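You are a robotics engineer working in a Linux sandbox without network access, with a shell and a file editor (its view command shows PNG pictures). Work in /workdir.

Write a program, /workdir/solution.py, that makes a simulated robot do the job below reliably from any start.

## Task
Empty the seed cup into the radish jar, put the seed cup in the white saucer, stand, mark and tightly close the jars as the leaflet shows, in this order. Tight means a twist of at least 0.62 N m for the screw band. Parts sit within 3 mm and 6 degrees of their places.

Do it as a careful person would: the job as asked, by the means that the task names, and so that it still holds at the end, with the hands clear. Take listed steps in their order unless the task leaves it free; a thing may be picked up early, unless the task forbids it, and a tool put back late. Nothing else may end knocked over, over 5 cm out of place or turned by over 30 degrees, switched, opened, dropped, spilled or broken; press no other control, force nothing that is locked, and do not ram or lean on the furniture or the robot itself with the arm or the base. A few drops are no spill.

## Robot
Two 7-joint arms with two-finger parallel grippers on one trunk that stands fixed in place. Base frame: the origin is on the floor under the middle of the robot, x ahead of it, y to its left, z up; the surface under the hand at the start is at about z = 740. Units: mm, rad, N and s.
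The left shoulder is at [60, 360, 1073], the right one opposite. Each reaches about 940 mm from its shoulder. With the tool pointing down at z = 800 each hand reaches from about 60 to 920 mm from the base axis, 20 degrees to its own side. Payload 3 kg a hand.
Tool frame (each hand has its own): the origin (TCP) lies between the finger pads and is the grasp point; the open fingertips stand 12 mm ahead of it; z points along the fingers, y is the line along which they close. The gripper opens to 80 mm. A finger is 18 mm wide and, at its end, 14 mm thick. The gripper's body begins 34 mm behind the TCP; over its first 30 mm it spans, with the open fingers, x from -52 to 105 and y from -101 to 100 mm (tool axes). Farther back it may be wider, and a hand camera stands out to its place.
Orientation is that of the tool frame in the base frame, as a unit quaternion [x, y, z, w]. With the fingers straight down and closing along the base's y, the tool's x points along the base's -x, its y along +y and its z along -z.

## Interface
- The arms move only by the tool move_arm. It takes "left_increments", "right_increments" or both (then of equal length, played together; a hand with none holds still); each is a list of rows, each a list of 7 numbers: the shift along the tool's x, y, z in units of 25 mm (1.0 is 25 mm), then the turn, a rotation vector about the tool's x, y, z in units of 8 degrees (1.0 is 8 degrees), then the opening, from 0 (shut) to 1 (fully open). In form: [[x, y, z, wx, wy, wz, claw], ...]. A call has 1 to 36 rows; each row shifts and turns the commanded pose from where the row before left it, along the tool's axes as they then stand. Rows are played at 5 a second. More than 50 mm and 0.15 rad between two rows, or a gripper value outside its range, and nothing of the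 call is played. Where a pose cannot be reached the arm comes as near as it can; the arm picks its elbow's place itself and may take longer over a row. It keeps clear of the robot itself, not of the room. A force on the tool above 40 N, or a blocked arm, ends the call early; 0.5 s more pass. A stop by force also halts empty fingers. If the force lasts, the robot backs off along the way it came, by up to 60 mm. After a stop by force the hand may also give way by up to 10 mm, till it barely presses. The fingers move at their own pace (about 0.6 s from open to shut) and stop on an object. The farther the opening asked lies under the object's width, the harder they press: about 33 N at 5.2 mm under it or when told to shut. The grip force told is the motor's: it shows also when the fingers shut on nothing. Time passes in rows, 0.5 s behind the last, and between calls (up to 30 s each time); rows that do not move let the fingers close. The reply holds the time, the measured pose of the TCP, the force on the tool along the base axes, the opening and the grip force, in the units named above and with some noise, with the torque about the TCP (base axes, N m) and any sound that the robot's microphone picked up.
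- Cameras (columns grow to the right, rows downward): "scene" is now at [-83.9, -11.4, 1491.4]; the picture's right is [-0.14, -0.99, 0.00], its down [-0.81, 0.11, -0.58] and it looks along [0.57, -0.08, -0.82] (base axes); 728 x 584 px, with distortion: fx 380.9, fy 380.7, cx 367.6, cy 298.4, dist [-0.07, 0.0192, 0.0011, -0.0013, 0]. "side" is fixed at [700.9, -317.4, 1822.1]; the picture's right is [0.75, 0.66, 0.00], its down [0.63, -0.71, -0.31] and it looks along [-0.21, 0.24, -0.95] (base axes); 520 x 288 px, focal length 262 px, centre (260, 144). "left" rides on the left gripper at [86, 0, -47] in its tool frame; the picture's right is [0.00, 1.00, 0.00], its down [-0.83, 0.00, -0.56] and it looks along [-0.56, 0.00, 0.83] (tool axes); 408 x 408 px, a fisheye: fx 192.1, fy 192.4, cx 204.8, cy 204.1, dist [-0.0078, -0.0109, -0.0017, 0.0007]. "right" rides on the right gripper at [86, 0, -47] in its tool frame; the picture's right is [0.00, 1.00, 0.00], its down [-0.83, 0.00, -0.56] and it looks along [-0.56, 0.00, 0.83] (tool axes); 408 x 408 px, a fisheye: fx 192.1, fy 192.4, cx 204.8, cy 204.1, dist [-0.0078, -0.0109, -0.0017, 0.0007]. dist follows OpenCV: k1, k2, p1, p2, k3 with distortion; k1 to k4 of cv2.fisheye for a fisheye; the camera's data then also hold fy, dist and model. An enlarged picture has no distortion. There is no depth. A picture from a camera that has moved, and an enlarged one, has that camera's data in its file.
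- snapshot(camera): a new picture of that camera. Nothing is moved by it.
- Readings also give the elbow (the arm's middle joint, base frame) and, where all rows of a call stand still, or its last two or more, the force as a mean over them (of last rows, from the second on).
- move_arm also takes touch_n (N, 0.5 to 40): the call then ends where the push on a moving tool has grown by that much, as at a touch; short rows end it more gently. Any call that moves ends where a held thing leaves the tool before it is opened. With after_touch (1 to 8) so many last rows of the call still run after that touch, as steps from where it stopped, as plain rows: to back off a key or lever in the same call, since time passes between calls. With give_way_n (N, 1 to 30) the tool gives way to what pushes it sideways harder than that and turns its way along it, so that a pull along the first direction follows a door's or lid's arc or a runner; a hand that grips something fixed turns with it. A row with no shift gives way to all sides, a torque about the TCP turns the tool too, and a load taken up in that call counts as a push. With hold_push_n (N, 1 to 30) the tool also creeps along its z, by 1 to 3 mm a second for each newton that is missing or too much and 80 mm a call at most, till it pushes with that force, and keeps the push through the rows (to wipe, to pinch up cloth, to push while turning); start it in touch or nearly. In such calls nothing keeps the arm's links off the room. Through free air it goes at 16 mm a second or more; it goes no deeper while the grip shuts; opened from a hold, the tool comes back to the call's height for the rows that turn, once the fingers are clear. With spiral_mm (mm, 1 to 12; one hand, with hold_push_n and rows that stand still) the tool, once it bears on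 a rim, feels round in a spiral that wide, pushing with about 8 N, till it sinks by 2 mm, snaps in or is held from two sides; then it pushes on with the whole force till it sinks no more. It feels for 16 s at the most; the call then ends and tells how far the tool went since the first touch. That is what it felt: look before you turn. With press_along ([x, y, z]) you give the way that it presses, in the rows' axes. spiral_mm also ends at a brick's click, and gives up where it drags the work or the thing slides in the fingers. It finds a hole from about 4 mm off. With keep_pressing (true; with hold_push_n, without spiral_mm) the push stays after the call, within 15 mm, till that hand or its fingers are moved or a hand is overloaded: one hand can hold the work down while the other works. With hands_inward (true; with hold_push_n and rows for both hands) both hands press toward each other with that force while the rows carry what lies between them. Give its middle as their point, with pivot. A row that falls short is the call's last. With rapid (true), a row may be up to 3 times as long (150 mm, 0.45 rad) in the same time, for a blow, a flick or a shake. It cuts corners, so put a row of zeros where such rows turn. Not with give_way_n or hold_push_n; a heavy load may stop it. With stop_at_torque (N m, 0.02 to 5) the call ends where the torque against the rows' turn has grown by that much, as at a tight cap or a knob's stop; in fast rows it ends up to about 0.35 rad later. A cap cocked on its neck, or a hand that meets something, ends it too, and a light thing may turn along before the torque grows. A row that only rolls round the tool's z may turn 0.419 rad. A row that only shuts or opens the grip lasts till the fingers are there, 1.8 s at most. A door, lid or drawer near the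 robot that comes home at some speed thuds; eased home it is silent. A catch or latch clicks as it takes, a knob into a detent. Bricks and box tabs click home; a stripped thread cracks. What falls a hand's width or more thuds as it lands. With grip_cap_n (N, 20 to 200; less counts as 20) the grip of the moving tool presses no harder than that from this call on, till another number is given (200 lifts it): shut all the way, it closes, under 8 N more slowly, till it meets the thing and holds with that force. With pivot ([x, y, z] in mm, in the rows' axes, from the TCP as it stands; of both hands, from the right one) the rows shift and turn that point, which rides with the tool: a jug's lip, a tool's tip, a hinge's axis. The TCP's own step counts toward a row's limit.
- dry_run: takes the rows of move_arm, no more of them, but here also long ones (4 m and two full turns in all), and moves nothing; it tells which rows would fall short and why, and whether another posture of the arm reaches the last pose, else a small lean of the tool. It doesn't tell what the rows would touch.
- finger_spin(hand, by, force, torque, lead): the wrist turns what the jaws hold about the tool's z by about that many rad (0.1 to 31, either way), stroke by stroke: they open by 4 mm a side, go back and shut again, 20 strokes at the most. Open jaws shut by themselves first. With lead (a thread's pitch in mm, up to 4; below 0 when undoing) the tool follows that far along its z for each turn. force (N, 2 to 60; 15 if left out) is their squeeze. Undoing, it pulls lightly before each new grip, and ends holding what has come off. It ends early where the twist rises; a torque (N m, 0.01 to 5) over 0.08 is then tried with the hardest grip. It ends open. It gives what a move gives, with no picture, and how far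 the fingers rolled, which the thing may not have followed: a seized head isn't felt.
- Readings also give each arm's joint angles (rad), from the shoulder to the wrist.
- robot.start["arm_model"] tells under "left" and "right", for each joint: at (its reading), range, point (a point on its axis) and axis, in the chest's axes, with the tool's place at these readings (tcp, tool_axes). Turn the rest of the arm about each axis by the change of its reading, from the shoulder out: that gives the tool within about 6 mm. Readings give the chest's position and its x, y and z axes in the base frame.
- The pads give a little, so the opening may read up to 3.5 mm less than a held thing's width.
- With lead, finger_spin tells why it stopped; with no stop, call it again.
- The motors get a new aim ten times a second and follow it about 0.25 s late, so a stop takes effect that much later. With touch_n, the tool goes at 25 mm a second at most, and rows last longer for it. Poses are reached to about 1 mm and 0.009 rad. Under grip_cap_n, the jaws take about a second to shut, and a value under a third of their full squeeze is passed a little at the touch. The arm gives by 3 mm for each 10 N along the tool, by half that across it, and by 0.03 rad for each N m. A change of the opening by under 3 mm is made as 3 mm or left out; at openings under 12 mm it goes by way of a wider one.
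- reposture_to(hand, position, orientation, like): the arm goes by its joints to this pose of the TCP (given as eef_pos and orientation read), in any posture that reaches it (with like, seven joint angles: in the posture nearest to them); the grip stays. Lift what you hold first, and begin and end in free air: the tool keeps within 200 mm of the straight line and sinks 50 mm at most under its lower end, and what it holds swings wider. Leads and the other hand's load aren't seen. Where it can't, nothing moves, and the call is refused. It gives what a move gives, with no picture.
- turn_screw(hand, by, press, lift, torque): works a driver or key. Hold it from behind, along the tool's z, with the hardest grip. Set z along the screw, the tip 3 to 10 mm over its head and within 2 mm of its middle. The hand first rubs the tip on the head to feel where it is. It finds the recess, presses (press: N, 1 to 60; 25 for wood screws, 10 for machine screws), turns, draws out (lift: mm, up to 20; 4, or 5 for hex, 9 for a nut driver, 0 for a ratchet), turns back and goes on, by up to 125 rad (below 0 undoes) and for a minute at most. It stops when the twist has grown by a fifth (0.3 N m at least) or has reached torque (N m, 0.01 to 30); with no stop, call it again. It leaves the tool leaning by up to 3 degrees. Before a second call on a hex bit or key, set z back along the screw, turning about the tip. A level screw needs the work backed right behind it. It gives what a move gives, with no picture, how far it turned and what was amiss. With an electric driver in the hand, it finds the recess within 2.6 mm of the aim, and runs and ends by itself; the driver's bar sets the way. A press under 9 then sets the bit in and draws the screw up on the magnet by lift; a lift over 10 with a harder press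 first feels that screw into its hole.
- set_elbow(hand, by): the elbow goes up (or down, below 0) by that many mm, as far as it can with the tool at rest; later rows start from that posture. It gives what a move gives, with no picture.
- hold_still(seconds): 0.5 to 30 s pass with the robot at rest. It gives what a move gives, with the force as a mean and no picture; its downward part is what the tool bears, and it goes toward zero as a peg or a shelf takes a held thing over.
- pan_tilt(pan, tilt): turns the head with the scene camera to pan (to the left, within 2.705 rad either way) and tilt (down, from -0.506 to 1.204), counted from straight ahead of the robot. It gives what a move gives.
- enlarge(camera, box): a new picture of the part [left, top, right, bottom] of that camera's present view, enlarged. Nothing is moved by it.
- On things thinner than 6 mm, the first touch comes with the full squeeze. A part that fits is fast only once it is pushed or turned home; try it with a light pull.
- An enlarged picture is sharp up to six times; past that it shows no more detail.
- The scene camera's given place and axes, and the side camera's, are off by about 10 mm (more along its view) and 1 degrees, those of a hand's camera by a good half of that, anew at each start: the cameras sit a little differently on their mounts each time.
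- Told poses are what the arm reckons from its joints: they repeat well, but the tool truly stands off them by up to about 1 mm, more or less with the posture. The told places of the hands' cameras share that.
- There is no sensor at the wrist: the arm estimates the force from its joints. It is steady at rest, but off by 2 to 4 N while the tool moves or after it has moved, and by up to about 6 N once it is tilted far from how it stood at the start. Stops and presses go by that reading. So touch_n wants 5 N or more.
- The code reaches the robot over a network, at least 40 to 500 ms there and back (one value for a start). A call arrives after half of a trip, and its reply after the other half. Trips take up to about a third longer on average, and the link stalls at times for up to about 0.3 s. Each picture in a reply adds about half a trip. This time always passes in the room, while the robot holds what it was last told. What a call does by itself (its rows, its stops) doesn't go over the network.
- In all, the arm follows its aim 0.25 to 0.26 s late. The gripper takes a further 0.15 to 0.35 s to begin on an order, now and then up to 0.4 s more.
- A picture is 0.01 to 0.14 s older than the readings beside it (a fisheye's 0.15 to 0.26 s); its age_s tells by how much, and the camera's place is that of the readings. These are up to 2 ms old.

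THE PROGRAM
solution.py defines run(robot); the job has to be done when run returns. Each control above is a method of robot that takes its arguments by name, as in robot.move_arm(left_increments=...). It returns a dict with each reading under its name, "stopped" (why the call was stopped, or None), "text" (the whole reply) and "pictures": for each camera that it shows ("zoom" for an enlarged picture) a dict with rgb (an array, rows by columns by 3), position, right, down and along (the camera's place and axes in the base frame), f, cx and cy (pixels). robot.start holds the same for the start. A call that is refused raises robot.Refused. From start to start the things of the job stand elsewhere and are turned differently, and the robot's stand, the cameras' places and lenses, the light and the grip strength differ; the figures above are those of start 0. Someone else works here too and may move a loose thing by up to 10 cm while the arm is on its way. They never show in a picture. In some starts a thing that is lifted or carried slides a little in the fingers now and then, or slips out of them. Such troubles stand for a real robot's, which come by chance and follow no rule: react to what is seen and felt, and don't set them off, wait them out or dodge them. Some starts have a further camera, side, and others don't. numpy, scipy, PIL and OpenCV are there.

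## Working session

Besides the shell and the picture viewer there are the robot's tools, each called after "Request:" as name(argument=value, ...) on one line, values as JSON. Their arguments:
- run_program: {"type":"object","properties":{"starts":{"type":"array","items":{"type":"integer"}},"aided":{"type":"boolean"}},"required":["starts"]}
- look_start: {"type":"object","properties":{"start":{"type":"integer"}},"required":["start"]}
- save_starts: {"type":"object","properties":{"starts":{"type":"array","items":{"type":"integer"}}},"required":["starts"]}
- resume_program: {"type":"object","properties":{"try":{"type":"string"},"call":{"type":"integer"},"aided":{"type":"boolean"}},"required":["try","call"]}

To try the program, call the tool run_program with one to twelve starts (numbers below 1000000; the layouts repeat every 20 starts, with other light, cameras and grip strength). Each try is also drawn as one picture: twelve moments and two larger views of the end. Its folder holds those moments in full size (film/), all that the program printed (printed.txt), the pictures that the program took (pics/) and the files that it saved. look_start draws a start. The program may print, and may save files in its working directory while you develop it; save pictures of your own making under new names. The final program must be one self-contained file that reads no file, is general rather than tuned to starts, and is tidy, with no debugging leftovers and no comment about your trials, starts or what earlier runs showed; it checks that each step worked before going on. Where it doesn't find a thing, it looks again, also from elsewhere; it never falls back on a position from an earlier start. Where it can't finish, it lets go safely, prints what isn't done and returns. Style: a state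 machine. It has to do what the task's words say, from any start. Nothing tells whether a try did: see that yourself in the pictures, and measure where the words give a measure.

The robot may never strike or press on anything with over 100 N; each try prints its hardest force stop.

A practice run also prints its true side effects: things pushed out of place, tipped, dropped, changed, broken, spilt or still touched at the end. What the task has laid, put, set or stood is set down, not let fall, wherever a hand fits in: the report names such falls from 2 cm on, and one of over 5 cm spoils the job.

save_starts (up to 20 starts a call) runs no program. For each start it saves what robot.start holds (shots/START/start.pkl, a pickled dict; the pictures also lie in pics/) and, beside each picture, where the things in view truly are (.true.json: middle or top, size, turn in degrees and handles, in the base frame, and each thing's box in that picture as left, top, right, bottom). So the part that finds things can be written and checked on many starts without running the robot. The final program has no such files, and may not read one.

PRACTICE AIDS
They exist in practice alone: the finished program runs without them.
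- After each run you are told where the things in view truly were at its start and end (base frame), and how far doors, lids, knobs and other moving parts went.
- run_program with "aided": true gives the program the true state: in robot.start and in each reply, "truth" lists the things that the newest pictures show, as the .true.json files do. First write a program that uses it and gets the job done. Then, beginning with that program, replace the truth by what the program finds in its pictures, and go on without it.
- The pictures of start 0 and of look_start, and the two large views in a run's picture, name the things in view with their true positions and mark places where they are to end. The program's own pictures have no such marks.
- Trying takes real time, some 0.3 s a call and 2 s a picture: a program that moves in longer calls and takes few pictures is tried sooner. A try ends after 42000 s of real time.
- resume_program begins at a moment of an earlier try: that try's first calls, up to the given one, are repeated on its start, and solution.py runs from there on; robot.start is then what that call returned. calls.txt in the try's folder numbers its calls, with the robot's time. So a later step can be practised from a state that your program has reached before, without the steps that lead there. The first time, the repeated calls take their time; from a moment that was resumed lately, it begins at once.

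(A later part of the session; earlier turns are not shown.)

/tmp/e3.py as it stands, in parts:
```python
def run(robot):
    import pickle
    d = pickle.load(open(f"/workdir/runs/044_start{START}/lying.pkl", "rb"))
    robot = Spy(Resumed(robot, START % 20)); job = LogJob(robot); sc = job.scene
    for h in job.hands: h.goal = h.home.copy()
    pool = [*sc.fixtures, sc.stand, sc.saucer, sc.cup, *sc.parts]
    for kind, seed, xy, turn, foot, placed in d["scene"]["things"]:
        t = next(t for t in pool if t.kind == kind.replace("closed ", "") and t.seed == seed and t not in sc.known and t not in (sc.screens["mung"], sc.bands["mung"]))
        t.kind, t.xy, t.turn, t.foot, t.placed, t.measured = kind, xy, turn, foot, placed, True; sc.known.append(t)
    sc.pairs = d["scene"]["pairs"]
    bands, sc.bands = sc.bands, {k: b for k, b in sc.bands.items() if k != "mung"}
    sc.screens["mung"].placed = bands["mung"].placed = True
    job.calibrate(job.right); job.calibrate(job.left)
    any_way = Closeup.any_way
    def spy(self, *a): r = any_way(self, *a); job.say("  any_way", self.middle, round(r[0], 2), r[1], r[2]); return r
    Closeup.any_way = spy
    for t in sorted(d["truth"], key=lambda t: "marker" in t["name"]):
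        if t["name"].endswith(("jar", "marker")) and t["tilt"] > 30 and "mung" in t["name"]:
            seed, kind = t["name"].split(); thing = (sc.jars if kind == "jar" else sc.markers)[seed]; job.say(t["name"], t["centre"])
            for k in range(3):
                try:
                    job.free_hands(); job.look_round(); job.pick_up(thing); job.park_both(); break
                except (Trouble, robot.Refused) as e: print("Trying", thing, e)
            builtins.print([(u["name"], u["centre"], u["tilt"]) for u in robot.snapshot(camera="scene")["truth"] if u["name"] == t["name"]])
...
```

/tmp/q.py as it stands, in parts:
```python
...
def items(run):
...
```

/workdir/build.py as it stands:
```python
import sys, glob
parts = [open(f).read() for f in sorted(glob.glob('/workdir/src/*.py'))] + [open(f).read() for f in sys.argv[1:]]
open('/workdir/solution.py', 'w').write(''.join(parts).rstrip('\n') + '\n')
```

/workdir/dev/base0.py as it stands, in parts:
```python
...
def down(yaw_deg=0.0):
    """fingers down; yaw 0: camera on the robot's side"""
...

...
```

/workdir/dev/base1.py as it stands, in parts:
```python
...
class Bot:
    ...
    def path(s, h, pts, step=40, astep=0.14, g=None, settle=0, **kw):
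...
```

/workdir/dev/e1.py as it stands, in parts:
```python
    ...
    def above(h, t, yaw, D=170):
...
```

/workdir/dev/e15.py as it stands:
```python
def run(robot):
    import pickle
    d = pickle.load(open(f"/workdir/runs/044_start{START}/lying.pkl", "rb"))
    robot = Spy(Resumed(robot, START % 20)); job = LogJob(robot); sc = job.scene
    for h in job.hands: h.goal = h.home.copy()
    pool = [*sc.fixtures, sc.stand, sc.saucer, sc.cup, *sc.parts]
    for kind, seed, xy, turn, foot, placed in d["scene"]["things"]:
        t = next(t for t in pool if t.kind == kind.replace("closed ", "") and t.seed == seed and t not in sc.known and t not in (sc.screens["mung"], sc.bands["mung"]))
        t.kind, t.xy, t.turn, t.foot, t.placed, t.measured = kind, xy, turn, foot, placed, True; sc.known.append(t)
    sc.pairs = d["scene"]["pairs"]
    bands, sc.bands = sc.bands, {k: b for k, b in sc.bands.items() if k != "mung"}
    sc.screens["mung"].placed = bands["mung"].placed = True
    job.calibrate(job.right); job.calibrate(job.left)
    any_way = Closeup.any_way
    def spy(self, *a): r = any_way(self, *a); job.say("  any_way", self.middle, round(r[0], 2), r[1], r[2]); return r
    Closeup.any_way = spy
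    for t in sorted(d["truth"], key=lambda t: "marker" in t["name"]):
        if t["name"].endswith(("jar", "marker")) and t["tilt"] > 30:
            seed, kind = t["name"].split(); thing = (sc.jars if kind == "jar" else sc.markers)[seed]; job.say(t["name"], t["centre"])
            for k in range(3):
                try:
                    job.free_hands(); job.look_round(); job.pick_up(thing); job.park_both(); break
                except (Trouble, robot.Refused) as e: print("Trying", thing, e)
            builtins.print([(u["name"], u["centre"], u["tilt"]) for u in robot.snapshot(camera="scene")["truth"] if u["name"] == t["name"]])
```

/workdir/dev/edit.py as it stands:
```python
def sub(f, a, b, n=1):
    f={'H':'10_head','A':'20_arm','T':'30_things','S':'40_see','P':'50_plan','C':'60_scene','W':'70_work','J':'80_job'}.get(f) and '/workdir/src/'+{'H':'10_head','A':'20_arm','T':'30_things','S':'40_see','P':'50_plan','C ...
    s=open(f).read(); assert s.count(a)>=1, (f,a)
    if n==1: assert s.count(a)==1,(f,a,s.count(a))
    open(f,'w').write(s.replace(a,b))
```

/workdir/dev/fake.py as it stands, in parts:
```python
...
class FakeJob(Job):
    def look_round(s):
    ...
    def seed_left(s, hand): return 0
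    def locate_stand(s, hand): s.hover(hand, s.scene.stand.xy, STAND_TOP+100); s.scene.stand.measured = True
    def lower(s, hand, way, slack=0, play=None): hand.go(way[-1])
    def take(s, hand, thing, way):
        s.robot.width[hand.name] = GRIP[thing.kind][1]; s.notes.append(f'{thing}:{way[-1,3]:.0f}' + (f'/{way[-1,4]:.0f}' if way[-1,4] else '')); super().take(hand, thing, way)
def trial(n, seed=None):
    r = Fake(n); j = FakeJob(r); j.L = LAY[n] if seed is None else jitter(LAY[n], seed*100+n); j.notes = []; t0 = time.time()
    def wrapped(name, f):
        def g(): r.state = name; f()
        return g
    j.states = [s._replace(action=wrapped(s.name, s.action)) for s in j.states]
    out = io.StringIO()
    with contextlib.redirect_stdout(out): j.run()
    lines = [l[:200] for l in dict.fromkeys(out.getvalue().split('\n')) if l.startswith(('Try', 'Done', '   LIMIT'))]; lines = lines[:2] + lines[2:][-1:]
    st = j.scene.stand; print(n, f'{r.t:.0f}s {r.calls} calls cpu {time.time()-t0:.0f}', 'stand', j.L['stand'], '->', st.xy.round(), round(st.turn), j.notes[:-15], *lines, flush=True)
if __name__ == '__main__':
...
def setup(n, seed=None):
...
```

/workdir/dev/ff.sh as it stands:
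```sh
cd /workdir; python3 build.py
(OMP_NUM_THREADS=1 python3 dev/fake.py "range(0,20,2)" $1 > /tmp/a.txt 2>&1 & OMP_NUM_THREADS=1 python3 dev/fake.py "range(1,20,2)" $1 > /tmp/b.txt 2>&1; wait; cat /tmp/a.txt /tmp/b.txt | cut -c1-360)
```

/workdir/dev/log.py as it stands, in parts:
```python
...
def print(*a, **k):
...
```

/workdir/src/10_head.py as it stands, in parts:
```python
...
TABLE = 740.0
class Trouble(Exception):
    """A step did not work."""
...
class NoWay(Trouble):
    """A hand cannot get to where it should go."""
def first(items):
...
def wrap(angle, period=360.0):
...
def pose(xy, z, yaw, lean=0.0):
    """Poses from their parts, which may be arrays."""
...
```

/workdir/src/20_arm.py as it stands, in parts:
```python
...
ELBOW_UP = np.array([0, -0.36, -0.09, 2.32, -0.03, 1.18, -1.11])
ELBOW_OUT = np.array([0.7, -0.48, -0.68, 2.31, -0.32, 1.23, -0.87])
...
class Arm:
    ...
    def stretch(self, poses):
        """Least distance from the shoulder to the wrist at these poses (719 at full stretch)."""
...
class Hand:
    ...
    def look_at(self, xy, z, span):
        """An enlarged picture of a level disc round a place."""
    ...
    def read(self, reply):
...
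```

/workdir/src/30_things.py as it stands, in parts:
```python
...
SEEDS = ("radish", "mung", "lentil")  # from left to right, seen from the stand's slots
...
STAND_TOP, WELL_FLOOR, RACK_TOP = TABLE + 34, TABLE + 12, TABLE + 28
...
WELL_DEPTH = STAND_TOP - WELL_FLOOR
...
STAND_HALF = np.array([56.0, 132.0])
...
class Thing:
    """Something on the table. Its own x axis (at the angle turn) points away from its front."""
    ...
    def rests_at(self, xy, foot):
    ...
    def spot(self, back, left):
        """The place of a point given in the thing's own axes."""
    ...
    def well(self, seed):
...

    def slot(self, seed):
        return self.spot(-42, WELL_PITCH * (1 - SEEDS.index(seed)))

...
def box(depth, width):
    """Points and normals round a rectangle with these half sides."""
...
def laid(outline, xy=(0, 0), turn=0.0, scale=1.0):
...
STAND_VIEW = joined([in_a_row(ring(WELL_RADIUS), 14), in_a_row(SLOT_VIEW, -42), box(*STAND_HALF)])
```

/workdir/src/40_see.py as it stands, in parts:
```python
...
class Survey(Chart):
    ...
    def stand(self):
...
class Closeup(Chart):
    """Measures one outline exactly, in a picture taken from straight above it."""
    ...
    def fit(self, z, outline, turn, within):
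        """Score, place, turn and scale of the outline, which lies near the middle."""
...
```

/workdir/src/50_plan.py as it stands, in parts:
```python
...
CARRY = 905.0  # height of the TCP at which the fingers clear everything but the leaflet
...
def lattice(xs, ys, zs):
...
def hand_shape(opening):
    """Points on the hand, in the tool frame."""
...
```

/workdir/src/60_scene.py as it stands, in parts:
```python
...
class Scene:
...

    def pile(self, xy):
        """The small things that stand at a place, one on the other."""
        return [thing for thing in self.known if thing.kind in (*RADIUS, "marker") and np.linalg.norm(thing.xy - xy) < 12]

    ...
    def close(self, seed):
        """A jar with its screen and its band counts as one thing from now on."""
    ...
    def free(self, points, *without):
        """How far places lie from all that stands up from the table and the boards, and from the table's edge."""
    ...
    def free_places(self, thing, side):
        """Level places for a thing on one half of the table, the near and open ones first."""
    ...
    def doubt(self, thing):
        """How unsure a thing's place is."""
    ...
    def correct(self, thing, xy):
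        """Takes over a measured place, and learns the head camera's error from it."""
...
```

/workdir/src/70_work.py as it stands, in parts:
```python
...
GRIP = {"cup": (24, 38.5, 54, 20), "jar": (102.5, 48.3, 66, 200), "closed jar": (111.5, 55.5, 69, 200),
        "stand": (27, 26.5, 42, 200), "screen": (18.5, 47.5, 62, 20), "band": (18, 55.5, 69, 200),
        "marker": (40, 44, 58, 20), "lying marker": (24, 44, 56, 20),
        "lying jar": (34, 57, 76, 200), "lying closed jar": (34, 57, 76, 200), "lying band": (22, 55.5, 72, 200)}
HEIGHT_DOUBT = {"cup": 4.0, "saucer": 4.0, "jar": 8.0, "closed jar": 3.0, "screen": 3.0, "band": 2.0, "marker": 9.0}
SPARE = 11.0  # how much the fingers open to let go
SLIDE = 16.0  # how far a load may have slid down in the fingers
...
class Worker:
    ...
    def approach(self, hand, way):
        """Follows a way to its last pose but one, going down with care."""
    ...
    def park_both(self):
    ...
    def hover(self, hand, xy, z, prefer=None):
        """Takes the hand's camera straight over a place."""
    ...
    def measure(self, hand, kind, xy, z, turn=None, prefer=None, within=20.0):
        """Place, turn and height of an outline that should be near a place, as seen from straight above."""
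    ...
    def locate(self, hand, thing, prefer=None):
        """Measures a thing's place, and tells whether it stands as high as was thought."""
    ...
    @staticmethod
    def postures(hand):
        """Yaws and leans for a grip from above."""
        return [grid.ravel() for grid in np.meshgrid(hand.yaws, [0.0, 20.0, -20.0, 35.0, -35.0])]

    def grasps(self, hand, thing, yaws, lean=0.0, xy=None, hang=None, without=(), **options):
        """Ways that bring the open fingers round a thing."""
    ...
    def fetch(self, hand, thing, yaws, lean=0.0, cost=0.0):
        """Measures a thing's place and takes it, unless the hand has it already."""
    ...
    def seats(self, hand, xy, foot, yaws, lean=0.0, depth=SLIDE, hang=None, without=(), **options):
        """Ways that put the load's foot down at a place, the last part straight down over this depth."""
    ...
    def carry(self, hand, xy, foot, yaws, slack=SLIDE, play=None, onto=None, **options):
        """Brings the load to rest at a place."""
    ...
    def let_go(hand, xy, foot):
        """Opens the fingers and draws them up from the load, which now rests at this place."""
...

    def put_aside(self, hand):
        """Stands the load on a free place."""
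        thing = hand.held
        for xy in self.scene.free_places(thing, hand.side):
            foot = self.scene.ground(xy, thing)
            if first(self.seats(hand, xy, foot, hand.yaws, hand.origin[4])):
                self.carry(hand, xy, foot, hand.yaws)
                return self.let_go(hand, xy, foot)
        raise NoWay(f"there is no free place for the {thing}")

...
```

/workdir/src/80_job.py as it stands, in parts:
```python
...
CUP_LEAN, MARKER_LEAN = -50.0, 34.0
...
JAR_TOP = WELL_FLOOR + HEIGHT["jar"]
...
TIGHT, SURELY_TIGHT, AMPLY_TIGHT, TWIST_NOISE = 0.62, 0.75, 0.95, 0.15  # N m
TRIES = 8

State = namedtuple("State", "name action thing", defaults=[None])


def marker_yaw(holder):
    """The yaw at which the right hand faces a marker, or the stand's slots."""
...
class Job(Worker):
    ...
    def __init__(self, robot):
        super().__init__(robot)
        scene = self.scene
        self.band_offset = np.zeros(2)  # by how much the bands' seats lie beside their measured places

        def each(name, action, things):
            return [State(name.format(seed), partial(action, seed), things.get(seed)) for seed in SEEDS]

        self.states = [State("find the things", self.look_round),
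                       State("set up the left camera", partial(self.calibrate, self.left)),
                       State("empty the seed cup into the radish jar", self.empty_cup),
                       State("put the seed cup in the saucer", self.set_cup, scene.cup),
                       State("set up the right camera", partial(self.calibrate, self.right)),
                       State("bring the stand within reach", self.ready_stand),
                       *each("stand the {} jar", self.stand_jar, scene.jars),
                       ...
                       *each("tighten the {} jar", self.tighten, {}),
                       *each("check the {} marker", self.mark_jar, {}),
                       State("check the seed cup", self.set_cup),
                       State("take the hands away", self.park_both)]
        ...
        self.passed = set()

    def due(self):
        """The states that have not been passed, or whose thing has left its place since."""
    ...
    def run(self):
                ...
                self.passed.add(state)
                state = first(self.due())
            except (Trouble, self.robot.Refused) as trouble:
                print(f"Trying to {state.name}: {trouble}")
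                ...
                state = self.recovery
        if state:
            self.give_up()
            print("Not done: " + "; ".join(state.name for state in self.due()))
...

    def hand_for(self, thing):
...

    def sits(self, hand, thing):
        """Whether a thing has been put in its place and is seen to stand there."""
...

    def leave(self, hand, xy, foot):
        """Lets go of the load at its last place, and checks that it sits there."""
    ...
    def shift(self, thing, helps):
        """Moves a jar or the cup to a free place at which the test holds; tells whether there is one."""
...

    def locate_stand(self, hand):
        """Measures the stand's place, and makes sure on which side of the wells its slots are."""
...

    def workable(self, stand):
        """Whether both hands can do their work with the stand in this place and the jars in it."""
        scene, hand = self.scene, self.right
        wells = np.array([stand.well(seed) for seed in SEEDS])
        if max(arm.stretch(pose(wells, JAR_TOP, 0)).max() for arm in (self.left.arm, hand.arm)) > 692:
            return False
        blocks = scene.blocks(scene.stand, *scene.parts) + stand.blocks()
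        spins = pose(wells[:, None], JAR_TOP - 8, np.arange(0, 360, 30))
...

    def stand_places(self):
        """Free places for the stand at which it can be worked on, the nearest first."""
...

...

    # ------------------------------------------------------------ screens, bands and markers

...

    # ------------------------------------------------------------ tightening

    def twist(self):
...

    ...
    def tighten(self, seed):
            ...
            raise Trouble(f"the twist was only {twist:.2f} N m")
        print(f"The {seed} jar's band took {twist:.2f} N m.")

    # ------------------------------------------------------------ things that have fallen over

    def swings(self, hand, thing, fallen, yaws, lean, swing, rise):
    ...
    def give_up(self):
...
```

```bash
cd /workdir && cut -c1-190 runs/064_start97/log.txt | grep -v overlook | tail -32
```

```text
[15 585s]   mount [-8.67, 1.65, -4.44, -0.47, 0.04, 0.02]
[30 604s]   mount [1.38, -1.99, -3.31, -0.19, 0.05, 0.03]
[30 604s] mung jar [587.0, -121.0, 768.0]
[57 647s]   sight closed jar h 196 aside 1 score 0.22 [ 622.4  -134.02] moved [  2.4  -12.02] dz -17.9 err [-8.6  11.98] tilt 90
[63 655s]   any_way [ 598.94 -221.16] 0.29 [ 554.94 -217.16] -176.0
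[66 658s]   any_way [ 604.48 -135.02] 0.38 [ 599.48 -126.02] -28.0
[69 662s]   sight lying closed jar h 196 aside 1 score 0.49 [ 600.03 -126.87] moved [ 0.55 -0.85] dz 2.1 err [13.03 -5.87] tilt 90
[80 682s]    took mung lying closed jar yaw 151 own [14.75  0.47] dz -5.4 tilt 90 gap 57.6 grip 32.1
[86 696s]    over mung closed jar yaw 150 own [-6.36  0.02] dz 36.7 tilt 0 gap 57.6 grip 33.2
[87 701s]    landed [0.1 0.2 0.2] 
[92 707s]   sight closed jar h 195 aside 1 score 0.74 [ 525.81 -122.19] moved [ 5.81 -2.19] dz -0.7 err [0.81 0.81] tilt 0
[95 711s] mung marker [642.0, -238.0, 748.0]
[116 743s]   sight marker h 195 aside 1 score 0.16 [ 632.53 -208.83] moved [-2.47 16.17] dz 9.1 err [-9.47 29.17] tilt 90
[122 751s]   any_way [ 630.92 -232.95] 0.76 [ 637.92 -227.95] 120.0
[125 754s]   any_way [ 548.57 -123.41] 0.34 [ 539.57 -156.41] 4.0
[128 757s]   sight lying marker h 208 aside 2 score 0.79 [ 637.62 -227.39] moved [-0.3   0.55] dz 3.3 err [-4.38 10.61] tilt 90
[141 782s]    took mung lying marker yaw -60 own [10.21 -0.1 ] dz -10.7 tilt 90 gap 43.2 grip 17.5
[147 794s]    over mung lying marker yaw 45 own [10.89  0.14] dz -11.1 tilt 90 gap 43.2 grip 17.3
[148 800s]    landed [ 0.6 -0.3 -1.9] 
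[153 804s]   sight marker h 195 aside 1 score 0.10 [ 578.35 -296.84] moved [18.35  3.16] dz -11.9 err [11.35 -3.84] tilt 90
[160 812s]   any_way [ 557.42 -293.55] 0.77 [ 560.42 -299.55] -136.0
[163 815s]   any_way [ 548.56 -121.41] 0.32 [ 538.56 -156.41] 8.0
[166 818s]   sight lying marker h 208 aside 1 score 0.78 [ 560.29 -299.6 ] moved [-0.14 -0.05] dz 2.6 err [-6.71 -6.6 ] tilt 90
[179 842s]    took mung lying marker yaw -135 own [-19.94  -0.67] dz -13.9 tilt 90 gap 42.8 grip 19.7
[182 847s]   sight marker h 194 aside 2 score 0.07 [621.03 -22.09] moved [ 1.78 -1.51] dz -3.2 err [-46.97  65.91] tilt 40
[185 850s]   sight slot h 215 aside 2 score 0.68 [619.5  -20.06] moved [0.24 0.52] dz 2.9 err None tilt None
Trying mung marker the right hand has no free way to the mung marker's place
Trying mung marker the right hand has no free way to the mung marker's place
Trying mung marker the right hand has no free way to the mung marker's place
```

```bash
cd /workdir && python3 build.py && cat > dev/t17.py <<'EOF'
"""offline: pinched marker into its slot"""
import sys; sys.path[:0]=['/workdir','/workdir/dev']
from fake import *
for n in range(0,20):
    j=setup(n); sc=j.scene; h=j.right
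    if not j.workable(sc.stand):
        p=first(j.stand_places())
        if not p: continue
        sc.stand.xy, sc.stand.turn=p.xy,p.turn
    for s in SEEDS:
        sc.jars[s].rests_at(sc.stand.well(s),WELL_FLOOR); sc.jars[s].placed=True; sc.bands[s].xy=sc.jars[s].xy; sc.close(s)
    j.park_both(); out=[]
    for s in SEEDS:
        h.held,h.hang,h.ahead,h.width=sc.markers[s],45,14.6,44; r=''
        for lean in (40,37,34):
            ok=[bool(first(j.seats(h,sc.stand.slot(s),WELL_FLOOR,marker_yaw(sc.stand),lean,depth=WELL_DEPTH,margin=2.0,after=([h.home],q)))) for q in (ELBOW_UP,ELBOW_OUT)]
            r+='-uob'[ok[0]+2*ok[1]]
        out.append(r)
    print(n,sc.stand.xy,sc.stand.turn,out,flush=True)
    if n==17:
        sc.stand.xy,sc.stand.turn=np.array([655.,0]),30
        for s in SEEDS: sc.jars[s].rests_at(sc.stand.well(s),WELL_FLOOR)
        S.rank_ways,rw=diag,S.rank_ways
        for q in (ELBOW_UP,ELBOW_OUT): j.seats(h,sc.stand.slot('mung'),WELL_FLOOR,30,40,depth=WELL_DEPTH,margin=2.0,after=([h.home],q))
        S.rank_ways=rw
EOF
OMP_NUM_THREADS=1 timeout 550 python3 dev/t17.py
```

```text
0 [685.   0.] 0.0 ['bbb', 'obb', 'ooo']
1 [610. -30.] 75.0 ['bbb', 'bbb', 'bbb']
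2 [617.   8.] 1.0 ['oob', '--o', '---']
3 [580.   0.] 45.0 ['uoo', 'bbo', 'bbb']
4 [625.  45.] 0.0 ['obb', '-oo', '---']
5 [580. -75.] 45.0 ['uuu', 'uub', 'bbb']
6 [640.   0.] 0.0 ['obb', '-oo', '--o']
7 [595.   0.] 90.0 ['bbb', 'bbb', 'bbb']
9 [670.  45.] 45.0 ['bbb', 'bbb', 'bbb']
10 [670. -15.] 0.0 ['obb', 'oob', 'ooo']
11 [640.   0.] 0.0 ['obb', '-oo', '--o']
12 [610.  60.] 0.0 ['obb', '-oo', '---']
13 [685.   0.] 0.0 ['bbb', 'obb', 'ooo']
14 [613.  60.] 82.0 ['bbb', 'bbb', 'bbb']
15 [552. -12.] 88.0 ['bbb', 'bbb', 'bbb']
16 [670.  45.] 45.0 ['bbb', 'bbb', 'bbb']
17 [625. -75.] 90.0 ['bbb', 'bbb', 'bbb']
yaw        30
stretch   472
clear      24
spare       8
which       6
miss        0
jump        9
arm        60

yaw        30
stretch   472
clear      24
spare      46
which       5
miss        0
jump       26
arm        60

19 [625. -45.] 0.0 ['-oo', '---', '---']
```

```bash
cd /workdir && cat > dev/t18.py <<'EOF'
import sys; sys.path[:0]=['/workdir','/workdir/dev']
from fake import *
j=setup(2); sc=j.scene; h=j.right
for s in SEEDS:
    sc.jars[s].rests_at(sc.stand.well(s),WELL_FLOOR); sc.jars[s].placed=True; sc.bands[s].xy=sc.jars[s].xy; sc.close(s)
j.park_both(); S.rank_ways=diag
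for hang,ahead in ((40,0),(45,14.6)):
    h.held,h.hang,h.ahead,h.width=sc.markers['lentil'],hang,ahead,44
    j.seats(h,sc.stand.slot('lentil'),WELL_FLOOR,np.array([1,1,1]),np.array([34,37,40]),depth=WELL_DEPTH,margin=2.0,after=([h.home],ELBOW_OUT))
EOF
python3 dev/t18.py; (sed 's/and t\["tilt"\] > 30:/and t["tilt"] > 30 and "mung" in t["name"]:/; s/job.pick_up(thing); job.park_both(); break/job.pick_up(thing); kind == "jar" and job.stand_jar(seed); job.park_both(); break/' dev/e15.py; echo "START = 97") > /tmp/e3.py && python3 build.py dev/log.py dev/res.py /tmp/e3.py
```

```text
yaw         1    1    1
stretch   436  435  435
clear       8    9    9
spare       7  -53  -57
which       7    7    7
miss        0    0    1
jump       32   38   47
arm        60   60   60

yaw         1    1    1
stretch   435  435  435
clear      23   24   24
spare     -33  -41  -47
which       7    7    7
miss        0    1    2
jump       36   42   48
arm        60   60   60
```

Request:
resume_program(try="044_start97", call=372, aided=true)

```text
start 97: the program ran to its end; ended at 858 s after 197 calls; force stops 0; side effects: none; picture: runs/065_start97/film.png
truly, at the start (base frame, mm): seed cup middle [505.0, 43.0, 757.0], turned -5.0 degrees; radish jar middle [558.0, 152.0, 792.0], turned 162.0 degrees; cup saucer top [621.0, 414.0, 750.0], turned -177.0 degrees; wooden jar stand middle [712.0, 36.0, 757.0], turned -94.0 degrees; radish marker middle [760.0, -376.0, 770.0], turned -85.0 degrees; sprouting screen middle [537.0, -216.0, 752.0], turned 35.0 degrees; mung jar middle [715.0, 433.0, 798.0], turned -90.0 degrees; mung marker middle [745.0, -217.0, 770.0], turned -85.0 degrees; sprouting screen middle [526.0, -311.0, 752.0], turned 50.0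 degrees; lentil jar middle [732.0, 296.0, 798.0], turned 128.0 degrees; lentil marker middle [752.0, -297.0, 770.0], turned -85.0 degrees; sprouting screen middle [562.0, -403.0, 752.0], turned -85.0 degrees; screw band middle [640.0, -219.0, 756.0], turned 95.0 degrees; screw band middle [648.0, -307.0, 756.0], turned 95.0 degrees; screw band middle [656.0, -394.0, 756.0], turned 95.0 degrees; jar board middle [645.0, 345.0, 745.0], turned -90.0 degrees
truly, at the end (base frame, mm): seed cup middle [505.0, 43.0, 757.0], turned -5.0 degrees; radish jar middle [705.0, 175.0, 772.0], turned 168.0 degrees; cup saucer top [621.0, 414.0, 750.0], turned -178.0 degrees; wooden jar stand middle [655.0, 0.0, 757.0], turned -60.0 degrees; radish marker middle [760.0, -376.0, 770.0], turned -85.0 degrees; sprouting screen middle [537.0, -216.0, 752.0], turned 35.0 degrees; mung jar middle [667.0, 8.0, 804.0], turned -172.0 degrees; mung marker middle [619.0, -20.0, 776.0], turned -60.0 degrees; sprouting screen middle [668.0, 8.0, 857.0], turned -80.0 degrees; lentil jar middle [709.0, 414.0, 774.0], turned 136.0 degrees; lentil marker middle [752.0, -297.0, 770.0], turned -85.0 degrees; sprouting screen middle [562.0, -403.0, 752.0], turned -85.0 degrees; screw band middle [667.0, 8.0, 856.0], turned -169.0 degrees; screw band middle [648.0, -307.0, 756.0], turned 95.0 degrees; screw band middle [656.0, -394.0, 756.0], turned 95.0 degrees; white saucer middle [621.0, 414.0, 753.0], turned -178.0 degrees
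[('mung jar', [667.0, 8.0, 804.0], 0)]
[('mung marker', [619.0, -20.0, 776.0], 0)]
```

```bash
cd /workdir && python3 build.py && cat > dev/t19.py <<'EOF'
"""offline: does workable() guarantee the marker ways?"""
import sys; sys.path[:0]=['/workdir','/workdir/dev']
from fake import *
rng=np.random.default_rng(int(sys.argv[1])); bad=tot=0; t0=time.time()
while time.time()-t0<240:
    n=int(rng.integers(20)); j=setup(n); sc=j.scene; h=j.right
    sc.stand.xy=np.array([rng.uniform(560,700),rng.uniform(-70,70)]); sc.stand.turn=rng.uniform(-25,50)
    if not j.workable(sc.stand): continue
    sc.stand.xy+=rng.normal(0,1,2); sc.stand.turn+=rng.normal(0,0.5)
    for s in SEEDS:
        sc.jars[s].rests_at(sc.stand.well(s),WELL_FLOOR); sc.jars[s].placed=True; sc.bands[s].xy=sc.jars[s].xy; sc.close(s)
    j.park_both(); out=''
    for s in SEEDS:
        h.held,h.hang,h.ahead,h.width=sc.markers[s],40,0,44
        ok=[bool(first(j.seats(h,sc.stand.slot(s),WELL_FLOOR,marker_yaw(sc.stand),34,depth=WELL_DEPTH,margin=2.0,after=([h.home],q)))) for q in (ELBOW_UP,ELBOW_OUT)]
        out+='-uob'[ok[0]+2*ok[1]]
    tot+=1
    if '-' in out: bad+=1; print(n,sc.stand.xy.round(),round(sc.stand.turn),out,flush=True)
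print(bad,'of',tot)
EOF
(OMP_NUM_THREADS=1 python3 dev/t19.py 1 > /tmp/a.txt & OMP_NUM_THREADS=1 python3 dev/t19.py 2 > /tmp/b.txt; wait; tail -n 12 /tmp/a.txt /tmp/b.txt)
```

```text
==> /tmp/a.txt <==
8 [635. -54.] -4 bo-
19 [648.   0.] -11 bo-
10 [635. -64.] -3 bo-
10 [613.  -1.] 0 bo-
0 [614.  29.] -1 bo-
5 [660. -45.] -10 bo-
15 [560.  66.] 10 bo-
1 [612.  42.] 1 bo-
2 [646. -20.] -9 bo-
7 [615. -12.] 2 bo-
10 [683. -37.] -23 bo-
46 of 779

==> /tmp/b.txt <==
10 [672. -46.] -16 bo-
17 [595.  44.] 2 bo-
9 [615.  54.] -2 bb-
14 [573.  44.] 10 bo-
10 [598.  65.] 1 bo-
2 [620.   3.] 1 bo-
2 [562. -69.] 38 -bb
1 [638.  35.] -9 bb-
8 [598.  36.] 3 bo-
8 [631. -61.] -2 bo-
1 [605.   3.] 2 bo-
32 of 771
```

```bash
cd /workdir/dev && python3 - <<'EOF'
from edit import sub
sub('J','''        ways = routes(hand.home, [pose(stand.slot(seed), WELL_FLOOR + hang, marker_yaw(stand), MARKER_LEAN) for seed in SEEDS])
''','''        puts = [pose(stand.slot(seed), WELL_FLOOR + hang, marker_yaw(stand) + error, MARKER_LEAN)
                for seed in SEEDS for error in (-3, 3)]
        ways = routes(hand.home, puts, height=carry_height(hang))
''')
sub('J','hand_shape(opening), blocks, 7.0, 0.22))) == len(ways)','hand_shape(opening), blocks, 5.0, 0.22))) == len(ways)')
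sub('P','''def routes(start''','''def carry_height(hang):
    """The TCP's height at which a load that hangs so far under it clears the things too."""
    return CARRY + max(hang - 12, 0)


def routes(start''')
sub('W','height=height or CARRY + max(hand.hang - 12, 0))','height=height or carry_height(hand.hang))')
sub('W','CARRY + max(hand.hang - 12, 0))','carry_height(hand.hang))')
EOF
cd /workdir; python3 build.py; sed -i 's/<240/<120/' dev/t19.py; (OMP_NUM_THREADS=1 python3 dev/t19.py 1 > /tmp/a.txt & OMP_NUM_THREADS=1 python3 dev/t19.py 2 > /tmp/b.txt; wait; tail -n 8 /tmp/a.txt /tmp/b.txt); bash dev/ff.sh | cut -c1-200
```

```text
==> /tmp/a.txt <==
0 of 324

==> /tmp/b.txt <==
0 of 313
0 785s 473 calls cpu 6 stand ([697.0, -4.0], 8.0) -> [685.   0.] 0 [] Done.
2 767s 471 calls cpu 6 stand ([617.0, 8.0], 1.0) -> [640.   0.] 0 [] Done.
4 813s 489 calls cpu 8 stand ([620.0, 46.0], -117.0) -> [625.  45.] 0 [] Done.
6 773s 472 calls cpu 6 stand ([683.0, -16.0], -3.0) -> [655.   0.] 0 [] Done.
8 813s 485 calls cpu 11 stand ([794.0, 59.0], 96.0) -> [685.  30.] 15 [] Done.
10 794s 485 calls cpu 8 stand ([709.0, -9.0], 26.0) -> [670. -15.] 0 [] Done.
12 774s 470 calls cpu 6 stand ([614.0, 45.0], 5.0) -> [625.  60.] 0 [] Done.
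14 808s 491 calls cpu 8 stand ([613.0, 60.0], 82.0) -> [613.  60.] 82 [] Done.
16 777s 471 calls cpu 6 stand ([705.0, 46.0], 176.0) -> [670.  45.] 45 [] Done.
18 801s 485 calls cpu 10 stand ([728.0, 39.0], -1.0) -> [685.  30.] 15 [] Done.
1 812s 488 calls cpu 11 stand ([615.0, -37.0], 104.0) -> [610. -30.] 75 [] Done.
3 778s 473 calls cpu 10 stand ([572.0, 3.0], -90.0) -> [595.   0.] 45 [] Done.
5 778s 472 calls cpu 18 stand ([556.0, -97.0], -90.0) -> [640. -45.] 0 [] Done.
7 790s 475 calls cpu 6 stand ([601.0, -6.0], 141.0) -> [595.   0.] 90 [] Done.
9 781s 474 calls cpu 6 stand ([676.0, 48.0], -175.0) -> [670.  45.] 45 [] Done.
11 762s 470 calls cpu 6 stand ([643.0, -5.0], -16.0) -> [640.   0.] 0 [] Done.
13 789s 472 calls cpu 8 stand ([776.0, 0.0], -117.0) -> [685.   0.] 0 [] Done.
15 756s 459 calls cpu 5 stand ([552.0, -12.0], 88.0) -> [552. -12.] 88 [] Done.
17 782s 474 calls cpu 6 stand ([712.0, 35.0], -4.0) -> [670.  15.] 0 [] Done.
19 811s 487 calls cpu 20 stand ([598.0, -81.0], -113.0) -> [640. -45.] 0 [] Done.
```

```bash
cd /workdir && rm -rf bak/src_v8 && cp -r src bak/src_v8
python3 - <<'EOF'
p='/workdir/src/80_job.py'; s=open(p).read()
a=s.index('    def locate_stand(')
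b=s.index('    def workable(')
s=s[:a]+'''    def locate_stand(self):
        """Measures the stand's place, and makes sure on which side of the wells its slots are."""
        stand = self.scene.stand
        hand = self.hand_near(stand)
        self.hover(hand, stand.xy, STAND_TOP + 150)
        view, within = hand.look_at(stand.xy, STAND_TOP, 160), 15 + 2 * self.scene.doubt(stand)
        fits = [Closeup(view, middle, 180, 0.8).fit(STAND_TOP, STAND_VIEW, turn, within)
                for middle, turn in ((stand.xy, stand.turn), (stand.spot(28, 0), stand.turn + 180))]
        score, xy, turn, _ = max(fits, key=lambda fit: fit[0])
        if score < 0.5:
            raise Trouble("the stand is not seen where it was")
        stand.turn = wrap(turn)
        self.scene.correct(stand, xy)
        for seed, marker in self.scene.markers.items():
            if marker.placed:
                marker.xy, marker.turn = stand.slot(seed), stand.turn

    @staticmethod
    def reach(hand, stand):
        """How far the arm has to stretch for the wells, with its fingers straight down."""
        return hand.arm.stretch(pose(stand.wells(), JAR_TOP, 0)).max()

'''+s[b:]
a=s.index('    def stand_places(')
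b=s.index('    # ------------------------------------------------------------ screens, bands and markers')
s=s[:a]+'''    def astray(self):
        """Whether the stand is farther from its first place than it may end."""
        stand, start = self.scene.stand, self.stand_start or self.scene.stand
        return np.linalg.norm(stand.xy - start.xy) > 47 or abs(wrap(stand.turn - start.turn)) > 28

    def stand_places(self, anywhere):
        """Free places for the stand at which it may end, and then maybe others; the nearest first."""
        scene, start = self.scene, self.stand_start or self.scene.stand
        groups = [[*start.xy, start.turn] + STAND_LEEWAY]
        if anywhere:
            groups.append(lattice(np.arange(520, 760, 15.0), np.arange(-90, 106, 15.0), np.arange(-90, 91, 15.0)))
        for spots in groups:
            cost = np.linalg.norm(spots[:, :2] - start.xy, axis=1) + abs(wrap(spots[:, 2] - start.turn))
            for x, y, turn in spots[np.argsort(cost + anywhere * abs(wrap(spots[:, 2])) / 2)]:
                edge = laid(box(*STAND_HALF), (x, y), turn)[0][::8]
                if scene.free(np.vstack([edge, edge / 2 + (x / 2, y / 2)]), *scene.on_stand()).min() > 12:
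                    yield Thing("stand", (x, y), wrap(turn))

    def work_places(self):
        return filter(self.workable, self.stand_places(anywhere=True))

    def end_places(self):
        """Places at which the stand may end, the ones whose wells are within easy reach first."""
        def strain(place):
            return max(min(self.reach(self.right, place), self.reach(self.left, place) + 15), 675)

        return sorted(self.stand_places(anywhere=False), key=strain)

    def stand_moves(self, places):
        """Hands, their ways to the web between two wells and on, and the places at which that leaves the stand."""
        stand = self.scene.stand
        hang, _, opening, _ = GRIP["stand"]
        for place in islice(places, 12):
            for hand, left in product(self.hands, (43, -43)):
                for pick in self.grasps(hand, stand, stand.turn + np.arange(-360, 361, 180), xy=stand.spot(14, left)):
                    yaws = pick[0][-1, 3] + wrap(place.turn - stand.turn) + np.array([-360, 0, 360])
                    for way, _ in self.seats(hand, place.spot(14, left), TABLE, yaws, hang=hang, after=pick,
                                             without=self.scene.on_stand(), opening=opening):
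                        yield hand, pick[0], way, place

    def move_stand(self, places):
        """Carries the stand, whose wells are empty, to one of these places."""
        stand = self.scene.stand
        self.park_both()
        move = first(self.stand_moves(places))
        if not move:
            raise NoWay("there is no way to move the stand")
        hand, pick, way, place = move
        self.take(hand, stand, pick)
        self.stand_start = self.stand_start or copy.copy(stand)
        self.approach(hand, way)
        self.lower(hand, way)
        stand.turn = place.turn
        self.let_go(hand, place.xy, TABLE)
        self.locate_stand()
        if np.linalg.norm(stand.xy - place.xy) > 4.5 or abs(wrap(stand.turn - place.turn)) > 2.5:
            raise Trouble("the stand has not come to its place")

    def ready_stand(self):
        self.locate_stand()
        if not self.workable(self.scene.stand):
            self.look_round()
            for jar in sorted(self.scene.jars.values(), key=lambda jar: jar.xy[1]):
                if jar.xy[1] < 200 and not first(self.work_places()):
                    self.shift(jar, lambda: jar.xy[1] > 250)
            self.move_stand(self.work_places())

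    def wait_aside(self, jar):
        """Stands a closed jar where it is clear of the stand's way back, and within both hands' reach if that can be."""
        end = first(self.end_places())
        if not end:
            raise NoWay("the stand's first place is not free")
        places = [xy for xy in self.scene.free_places(jar, self.right.side)
                  if all(np.linalg.norm(xy - stand.xy) > 195 for stand in (self.scene.stand, end))]
        self.pick(self.right, jar)
        self.put_aside(self.right, sorted(places, key=lambda xy: self.left.arm.stretch(pose(xy, JAR_TOP, 0)) > 660))
        jar.placed = True
        self.locate(self.right, jar)

    def return_stand(self):
        """Takes a stand that had to be moved far back to where it was."""
        jars = self.scene.jars.values()
        if not self.scene.stand.measured:
            self.locate_stand()
        if self.astray():
            for jar in jars:
                if jar.foot == WELL_FLOOR:
                    self.wait_aside(jar)
            self.locate_stand()
            self.move_stand(self.end_places())

    def stand_jar(self, seed):
        stand, jar = self.scene.stand, self.scene.jars[seed]
        if not stand.measured:
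            self.ready_stand() if jar.kind == "jar" else self.locate_stand()
        too_far = self.reach(self.right, stand) > max(self.reach(self.left, stand), 700)
        hand = self.left if too_far else self.hand_for(jar)
        jar.placed = not hand.held and jar.foot == WELL_FLOOR and np.linalg.norm(jar.xy - stand.well(seed)) < 20
        if self.sits(hand, jar):
            return
        hang, _, opening, _ = GRIP[jar.kind]
        leans = [lean for lean in LEANS
                 if first(self.seats(hand, stand.well(seed), WELL_FLOOR, hand.yaws, lean, hang=hang, opening=opening,
                                     without=[jar], after=([hand.home], ELBOW_UP), height=carry_height(hang)))]
        self.fetch(hand, jar, *self.postures(hand, leans or LEANS))
        xy, _, _ = self.measure(hand, "well", stand.well(seed), STAND_TOP, within=12)
        self.carry(hand, xy, WELL_FLOOR, hand.yaws, play=1.8, depth=WELL_DEPTH)
        stand.placed = True
        self.leave(hand, xy, WELL_FLOOR)

'''+s[b:]
open(p,'w').write(s)
EOF
cd dev && python3 - <<'EOF'
from edit import sub
sub('J','''        wells = np.array([stand.well(seed) for seed in SEEDS])
        if max(arm.stretch(pose(wells, JAR_TOP, 0)).max() for arm in (self.left.arm, hand.arm)) > 692:
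            return False
''','''        wells = stand.wells()
        if max(self.reach(self.left, stand), self.reach(hand, stand)) > 692 or abs(stand.turn) > 95:
            return False
''')
sub('T','''    def slot(self, seed):''','''    def wells(self):
        return np.array([self.well(seed) for seed in SEEDS])

    def slot(self, seed):''')
sub('C','''    def pile(self, xy):''','''    def on_stand(self):
        """The stand and the things that are in it."""
        return [self.stand, *(thing for thing in self.parts if thing.foot == WELL_FLOOR)]

    def pile(self, xy):''')
sub('J','''TRIES = 8

State = namedtuple("State", "name action thing", defaults=[None])
''','''# Shifts and turns after which the stand still counts as being in its place.
STAND_LEEWAY = np.array([step for step in lattice(*2 * [np.arange(-42.0, 43, 10.5)], np.arange(-25.0, 26, 12.5))
                         if np.linalg.norm(step[:2]) <= 42])
TRIES = 8

# A state is due again when its thing has left its place. Later states need not wait for one that can be left out.
State = namedtuple("State", "name action thing can_be_left", defaults=[None, False])
''')
sub('J','''their measured places

''','''their measured places
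        self.stand_start = None  # the stand as it was before it was first moved

''')
sub('J','''                       *each("check the {} marker", self.mark_jar, {}),
''','''                       State("put the stand back", self.return_stand, can_be_left=True),
                       *each("put the {} jar back", self.stand_jar, {}),
                       *each("check the {} marker", self.check_marker, {}),
''')
sub('J','''                state = first(self.due())
''','''                state = first(due for due in self.due() if failures[due] < TRIES or not due.can_be_left)
''')
sub('J','''        if state:
            self.give_up()''','''        if self.due():
            self.give_up()''')
sub('J','''    def sits(self, hand, thing):''','''    def hand_near(self, thing):
        return self.right if thing.xy[1] < -30 else self.left

    def sits(self, hand, thing):''')
sub('J','''    # ------------------------------------------------------------ tightening
''','''    def check_marker(self, seed):
        marker = self.scene.markers[seed]
        marker.placed = self.locate(self.hand_near(marker), marker)

    # ------------------------------------------------------------ tightening
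''')
sub('J','''band took {twist:.2f} N m.")
''','''band took {twist:.2f} N m.")
        if self.astray() and self.end_places():
            self.wait_aside(jar)
''')
sub('W','''    def postures(hand):
        """Yaws and leans for a grip from above."""
        return [grid.ravel() for grid in np.meshgrid(hand.yaws, [0.0, 20.0, -20.0, 35.0, -35.0])]''','''    def postures(hand, leans=LEANS):
        """Yaws and leans for a grip from above."""
        return [grid.ravel() for grid in np.meshgrid(hand.yaws, leans)]''')
sub('W','''SPARE = 11.0''','''LEANS = (0.0, 20.0, -20.0, 35.0, -35.0)  # of a hand that grips from above
SPARE = 11.0''')
sub('W','''    def put_aside(self, hand):
        """Stands the load on a free place."""
        thing = hand.held
        for xy in self.scene.free_places(thing, hand.side):''','''    def put_aside(self, hand, places=None):
        """Stands the load on a free place."""
        thing = hand.held
        for xy in places or self.scene.free_places(thing, hand.side):''')
sub('/workdir/dev/fake.py','''    def locate_stand(s, hand): s.hover(hand, s.scene.stand.xy, STAND_TOP+100); s.scene.stand.measured = True''',
'''    def locate_stand(s):
        st = s.scene.stand; s.hover(s.hand_near(st), st.xy, STAND_TOP+150); st.measured = True; s.notes.append(f'@{st.xy.round().tolist()}{st.turn:.0f}')
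        for k, m in s.scene.markers.items():
            if m.placed: m.xy, m.turn = st.slot(k), st.turn''')
sub('/workdir/dev/fake.py',"j.notes[:-15]","list(dict.fromkeys(x for x in j.notes if x[0]=='@' or '/' in x and 'marker' not in x and 'cup' not in x or x.startswith('left')))[1:]")
sub('/workdir/dev/fake.py',"s.notes.append(f'{thing}:{way[-1,3]:.0f}'","s.notes.append(('left ' if hand is s.left and thing.kind=='closed jar' else '') + f'{thing}:{way[-1,3]:.0f}'")
EOF
cd /workdir; sed -i 's/j.stand_places()/j.work_places()/' dev/t13.py dev/t17.py; bash dev/ff.sh | cut -c1-330
```

```text
0 785s 472 calls cpu 7 stand ([697.0, -4.0], 8.0) -> [676.   6.] 8 ['@[676.0, 6.0]8'] Done.
2 777s 472 calls cpu 7 stand ([617.0, 8.0], 1.0) -> [628.   8.] 1 ['@[628.0, 8.0]1'] Done.
4 953s 557 calls cpu 13 stand ([620.0, 46.0], -117.0) -> [630.  46.] -117 ['@[625.0, 45.0]0', '@[630.0, 46.0]-117'] Done.
6 787s 474 calls cpu 7 stand ([683.0, -16.0], -3.0) -> [683.  -6.] -3 ['@[683.0, -6.0]-3'] Done.
8 861s 505 calls cpu 14 stand ([794.0, 59.0], 96.0) -> [752.  59.] 121 ['@[685.0, 30.0]15', '@[752.0, 59.0]121'] Trying to put the radish jar back: the left hand has no free way to a view Trying to stand the radish jar: the left hand has no free way to a view
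10 809s 487 calls cpu 8 stand ([709.0, -9.0], 26.0) -> [678.  -9.] 1 ['@[678.0, -9.0]1'] Done.
12 783s 472 calls cpu 6 stand ([614.0, 45.0], 5.0) -> [614.  56.] 5 ['@[614.0, 56.0]5'] Done.
14 812s 491 calls cpu 8 stand ([613.0, 60.0], 82.0) -> [613.  60.] 82 [] Done.
16 904s 531 calls cpu 11 stand ([705.0, 46.0], 176.0) -> [705.  46.] 176 ['@[670.0, 45.0]45', 'left radish closed jar:-180', 'left mung closed jar:-240/-20']    LIMIT put the radish jar back left [ 500.  400. 1120.  -60.   -0.] [ 2.19  0.66  2.53 -0.05  2.59  1.63  1.36] 14.0 Trying to put the lentil jar back: the left hand has 
18 847s 506 calls cpu 13 stand ([728.0, 39.0], -1.0) -> [718.  50.] -26 ['@[670.0, 15.0]0', '@[718.0, 50.0]-26'] Trying to put the radish jar back: the left hand has no free way to a view Trying to stand the radish jar: the left hand has no free way to a view
1 825s 492 calls cpu 11 stand ([615.0, -37.0], 104.0) -> [604. -37.] 79 ['@[604.0, -37.0]79'] Done.
3 915s 540 calls cpu 18 stand ([572.0, 3.0], -90.0) -> [572.   3.] -90 ['@[595.0, 0.0]45'] Done.
5 915s 540 calls cpu 22 stand ([556.0, -97.0], -90.0) -> [566. -97.] -90 ['@[640.0, -45.0]0', '@[566.0, -97.0]-90'] Done.
7 927s 541 calls cpu 9 stand ([601.0, -6.0], 141.0) -> [601.  -6.] 141 ['@[595.0, 0.0]90'] Done.
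9 915s 541 calls cpu 10 stand ([676.0, 48.0], -175.0) -> [676.  48.] -175 ['@[670.0, 45.0]45'] Done.
11 773s 471 calls cpu 7 stand ([643.0, -5.0], -16.0) -> [643.   6.] -4 ['@[643.0, 6.0]-4'] Done.
13 931s 541 calls cpu 12 stand ([776.0, 0.0], -117.0) -> [734.   0.] -142 ['@[685.0, 0.0]0', '@[734.0, 0.0]-142'] Done.
15 757s 459 calls cpu 6 stand ([552.0, -12.0], 88.0) -> [552. -12.] 88 [] Done.
17 781s 472 calls cpu 7 stand ([712.0, 35.0], -4.0) -> [680.  14.] 8 ['@[680.0, 14.0]8'] Done.
19 963s 557 calls cpu 27 stand ([598.0, -81.0], -113.0) -> [598. -81.] -113 ['@[640.0, -45.0]0'] Done.
```

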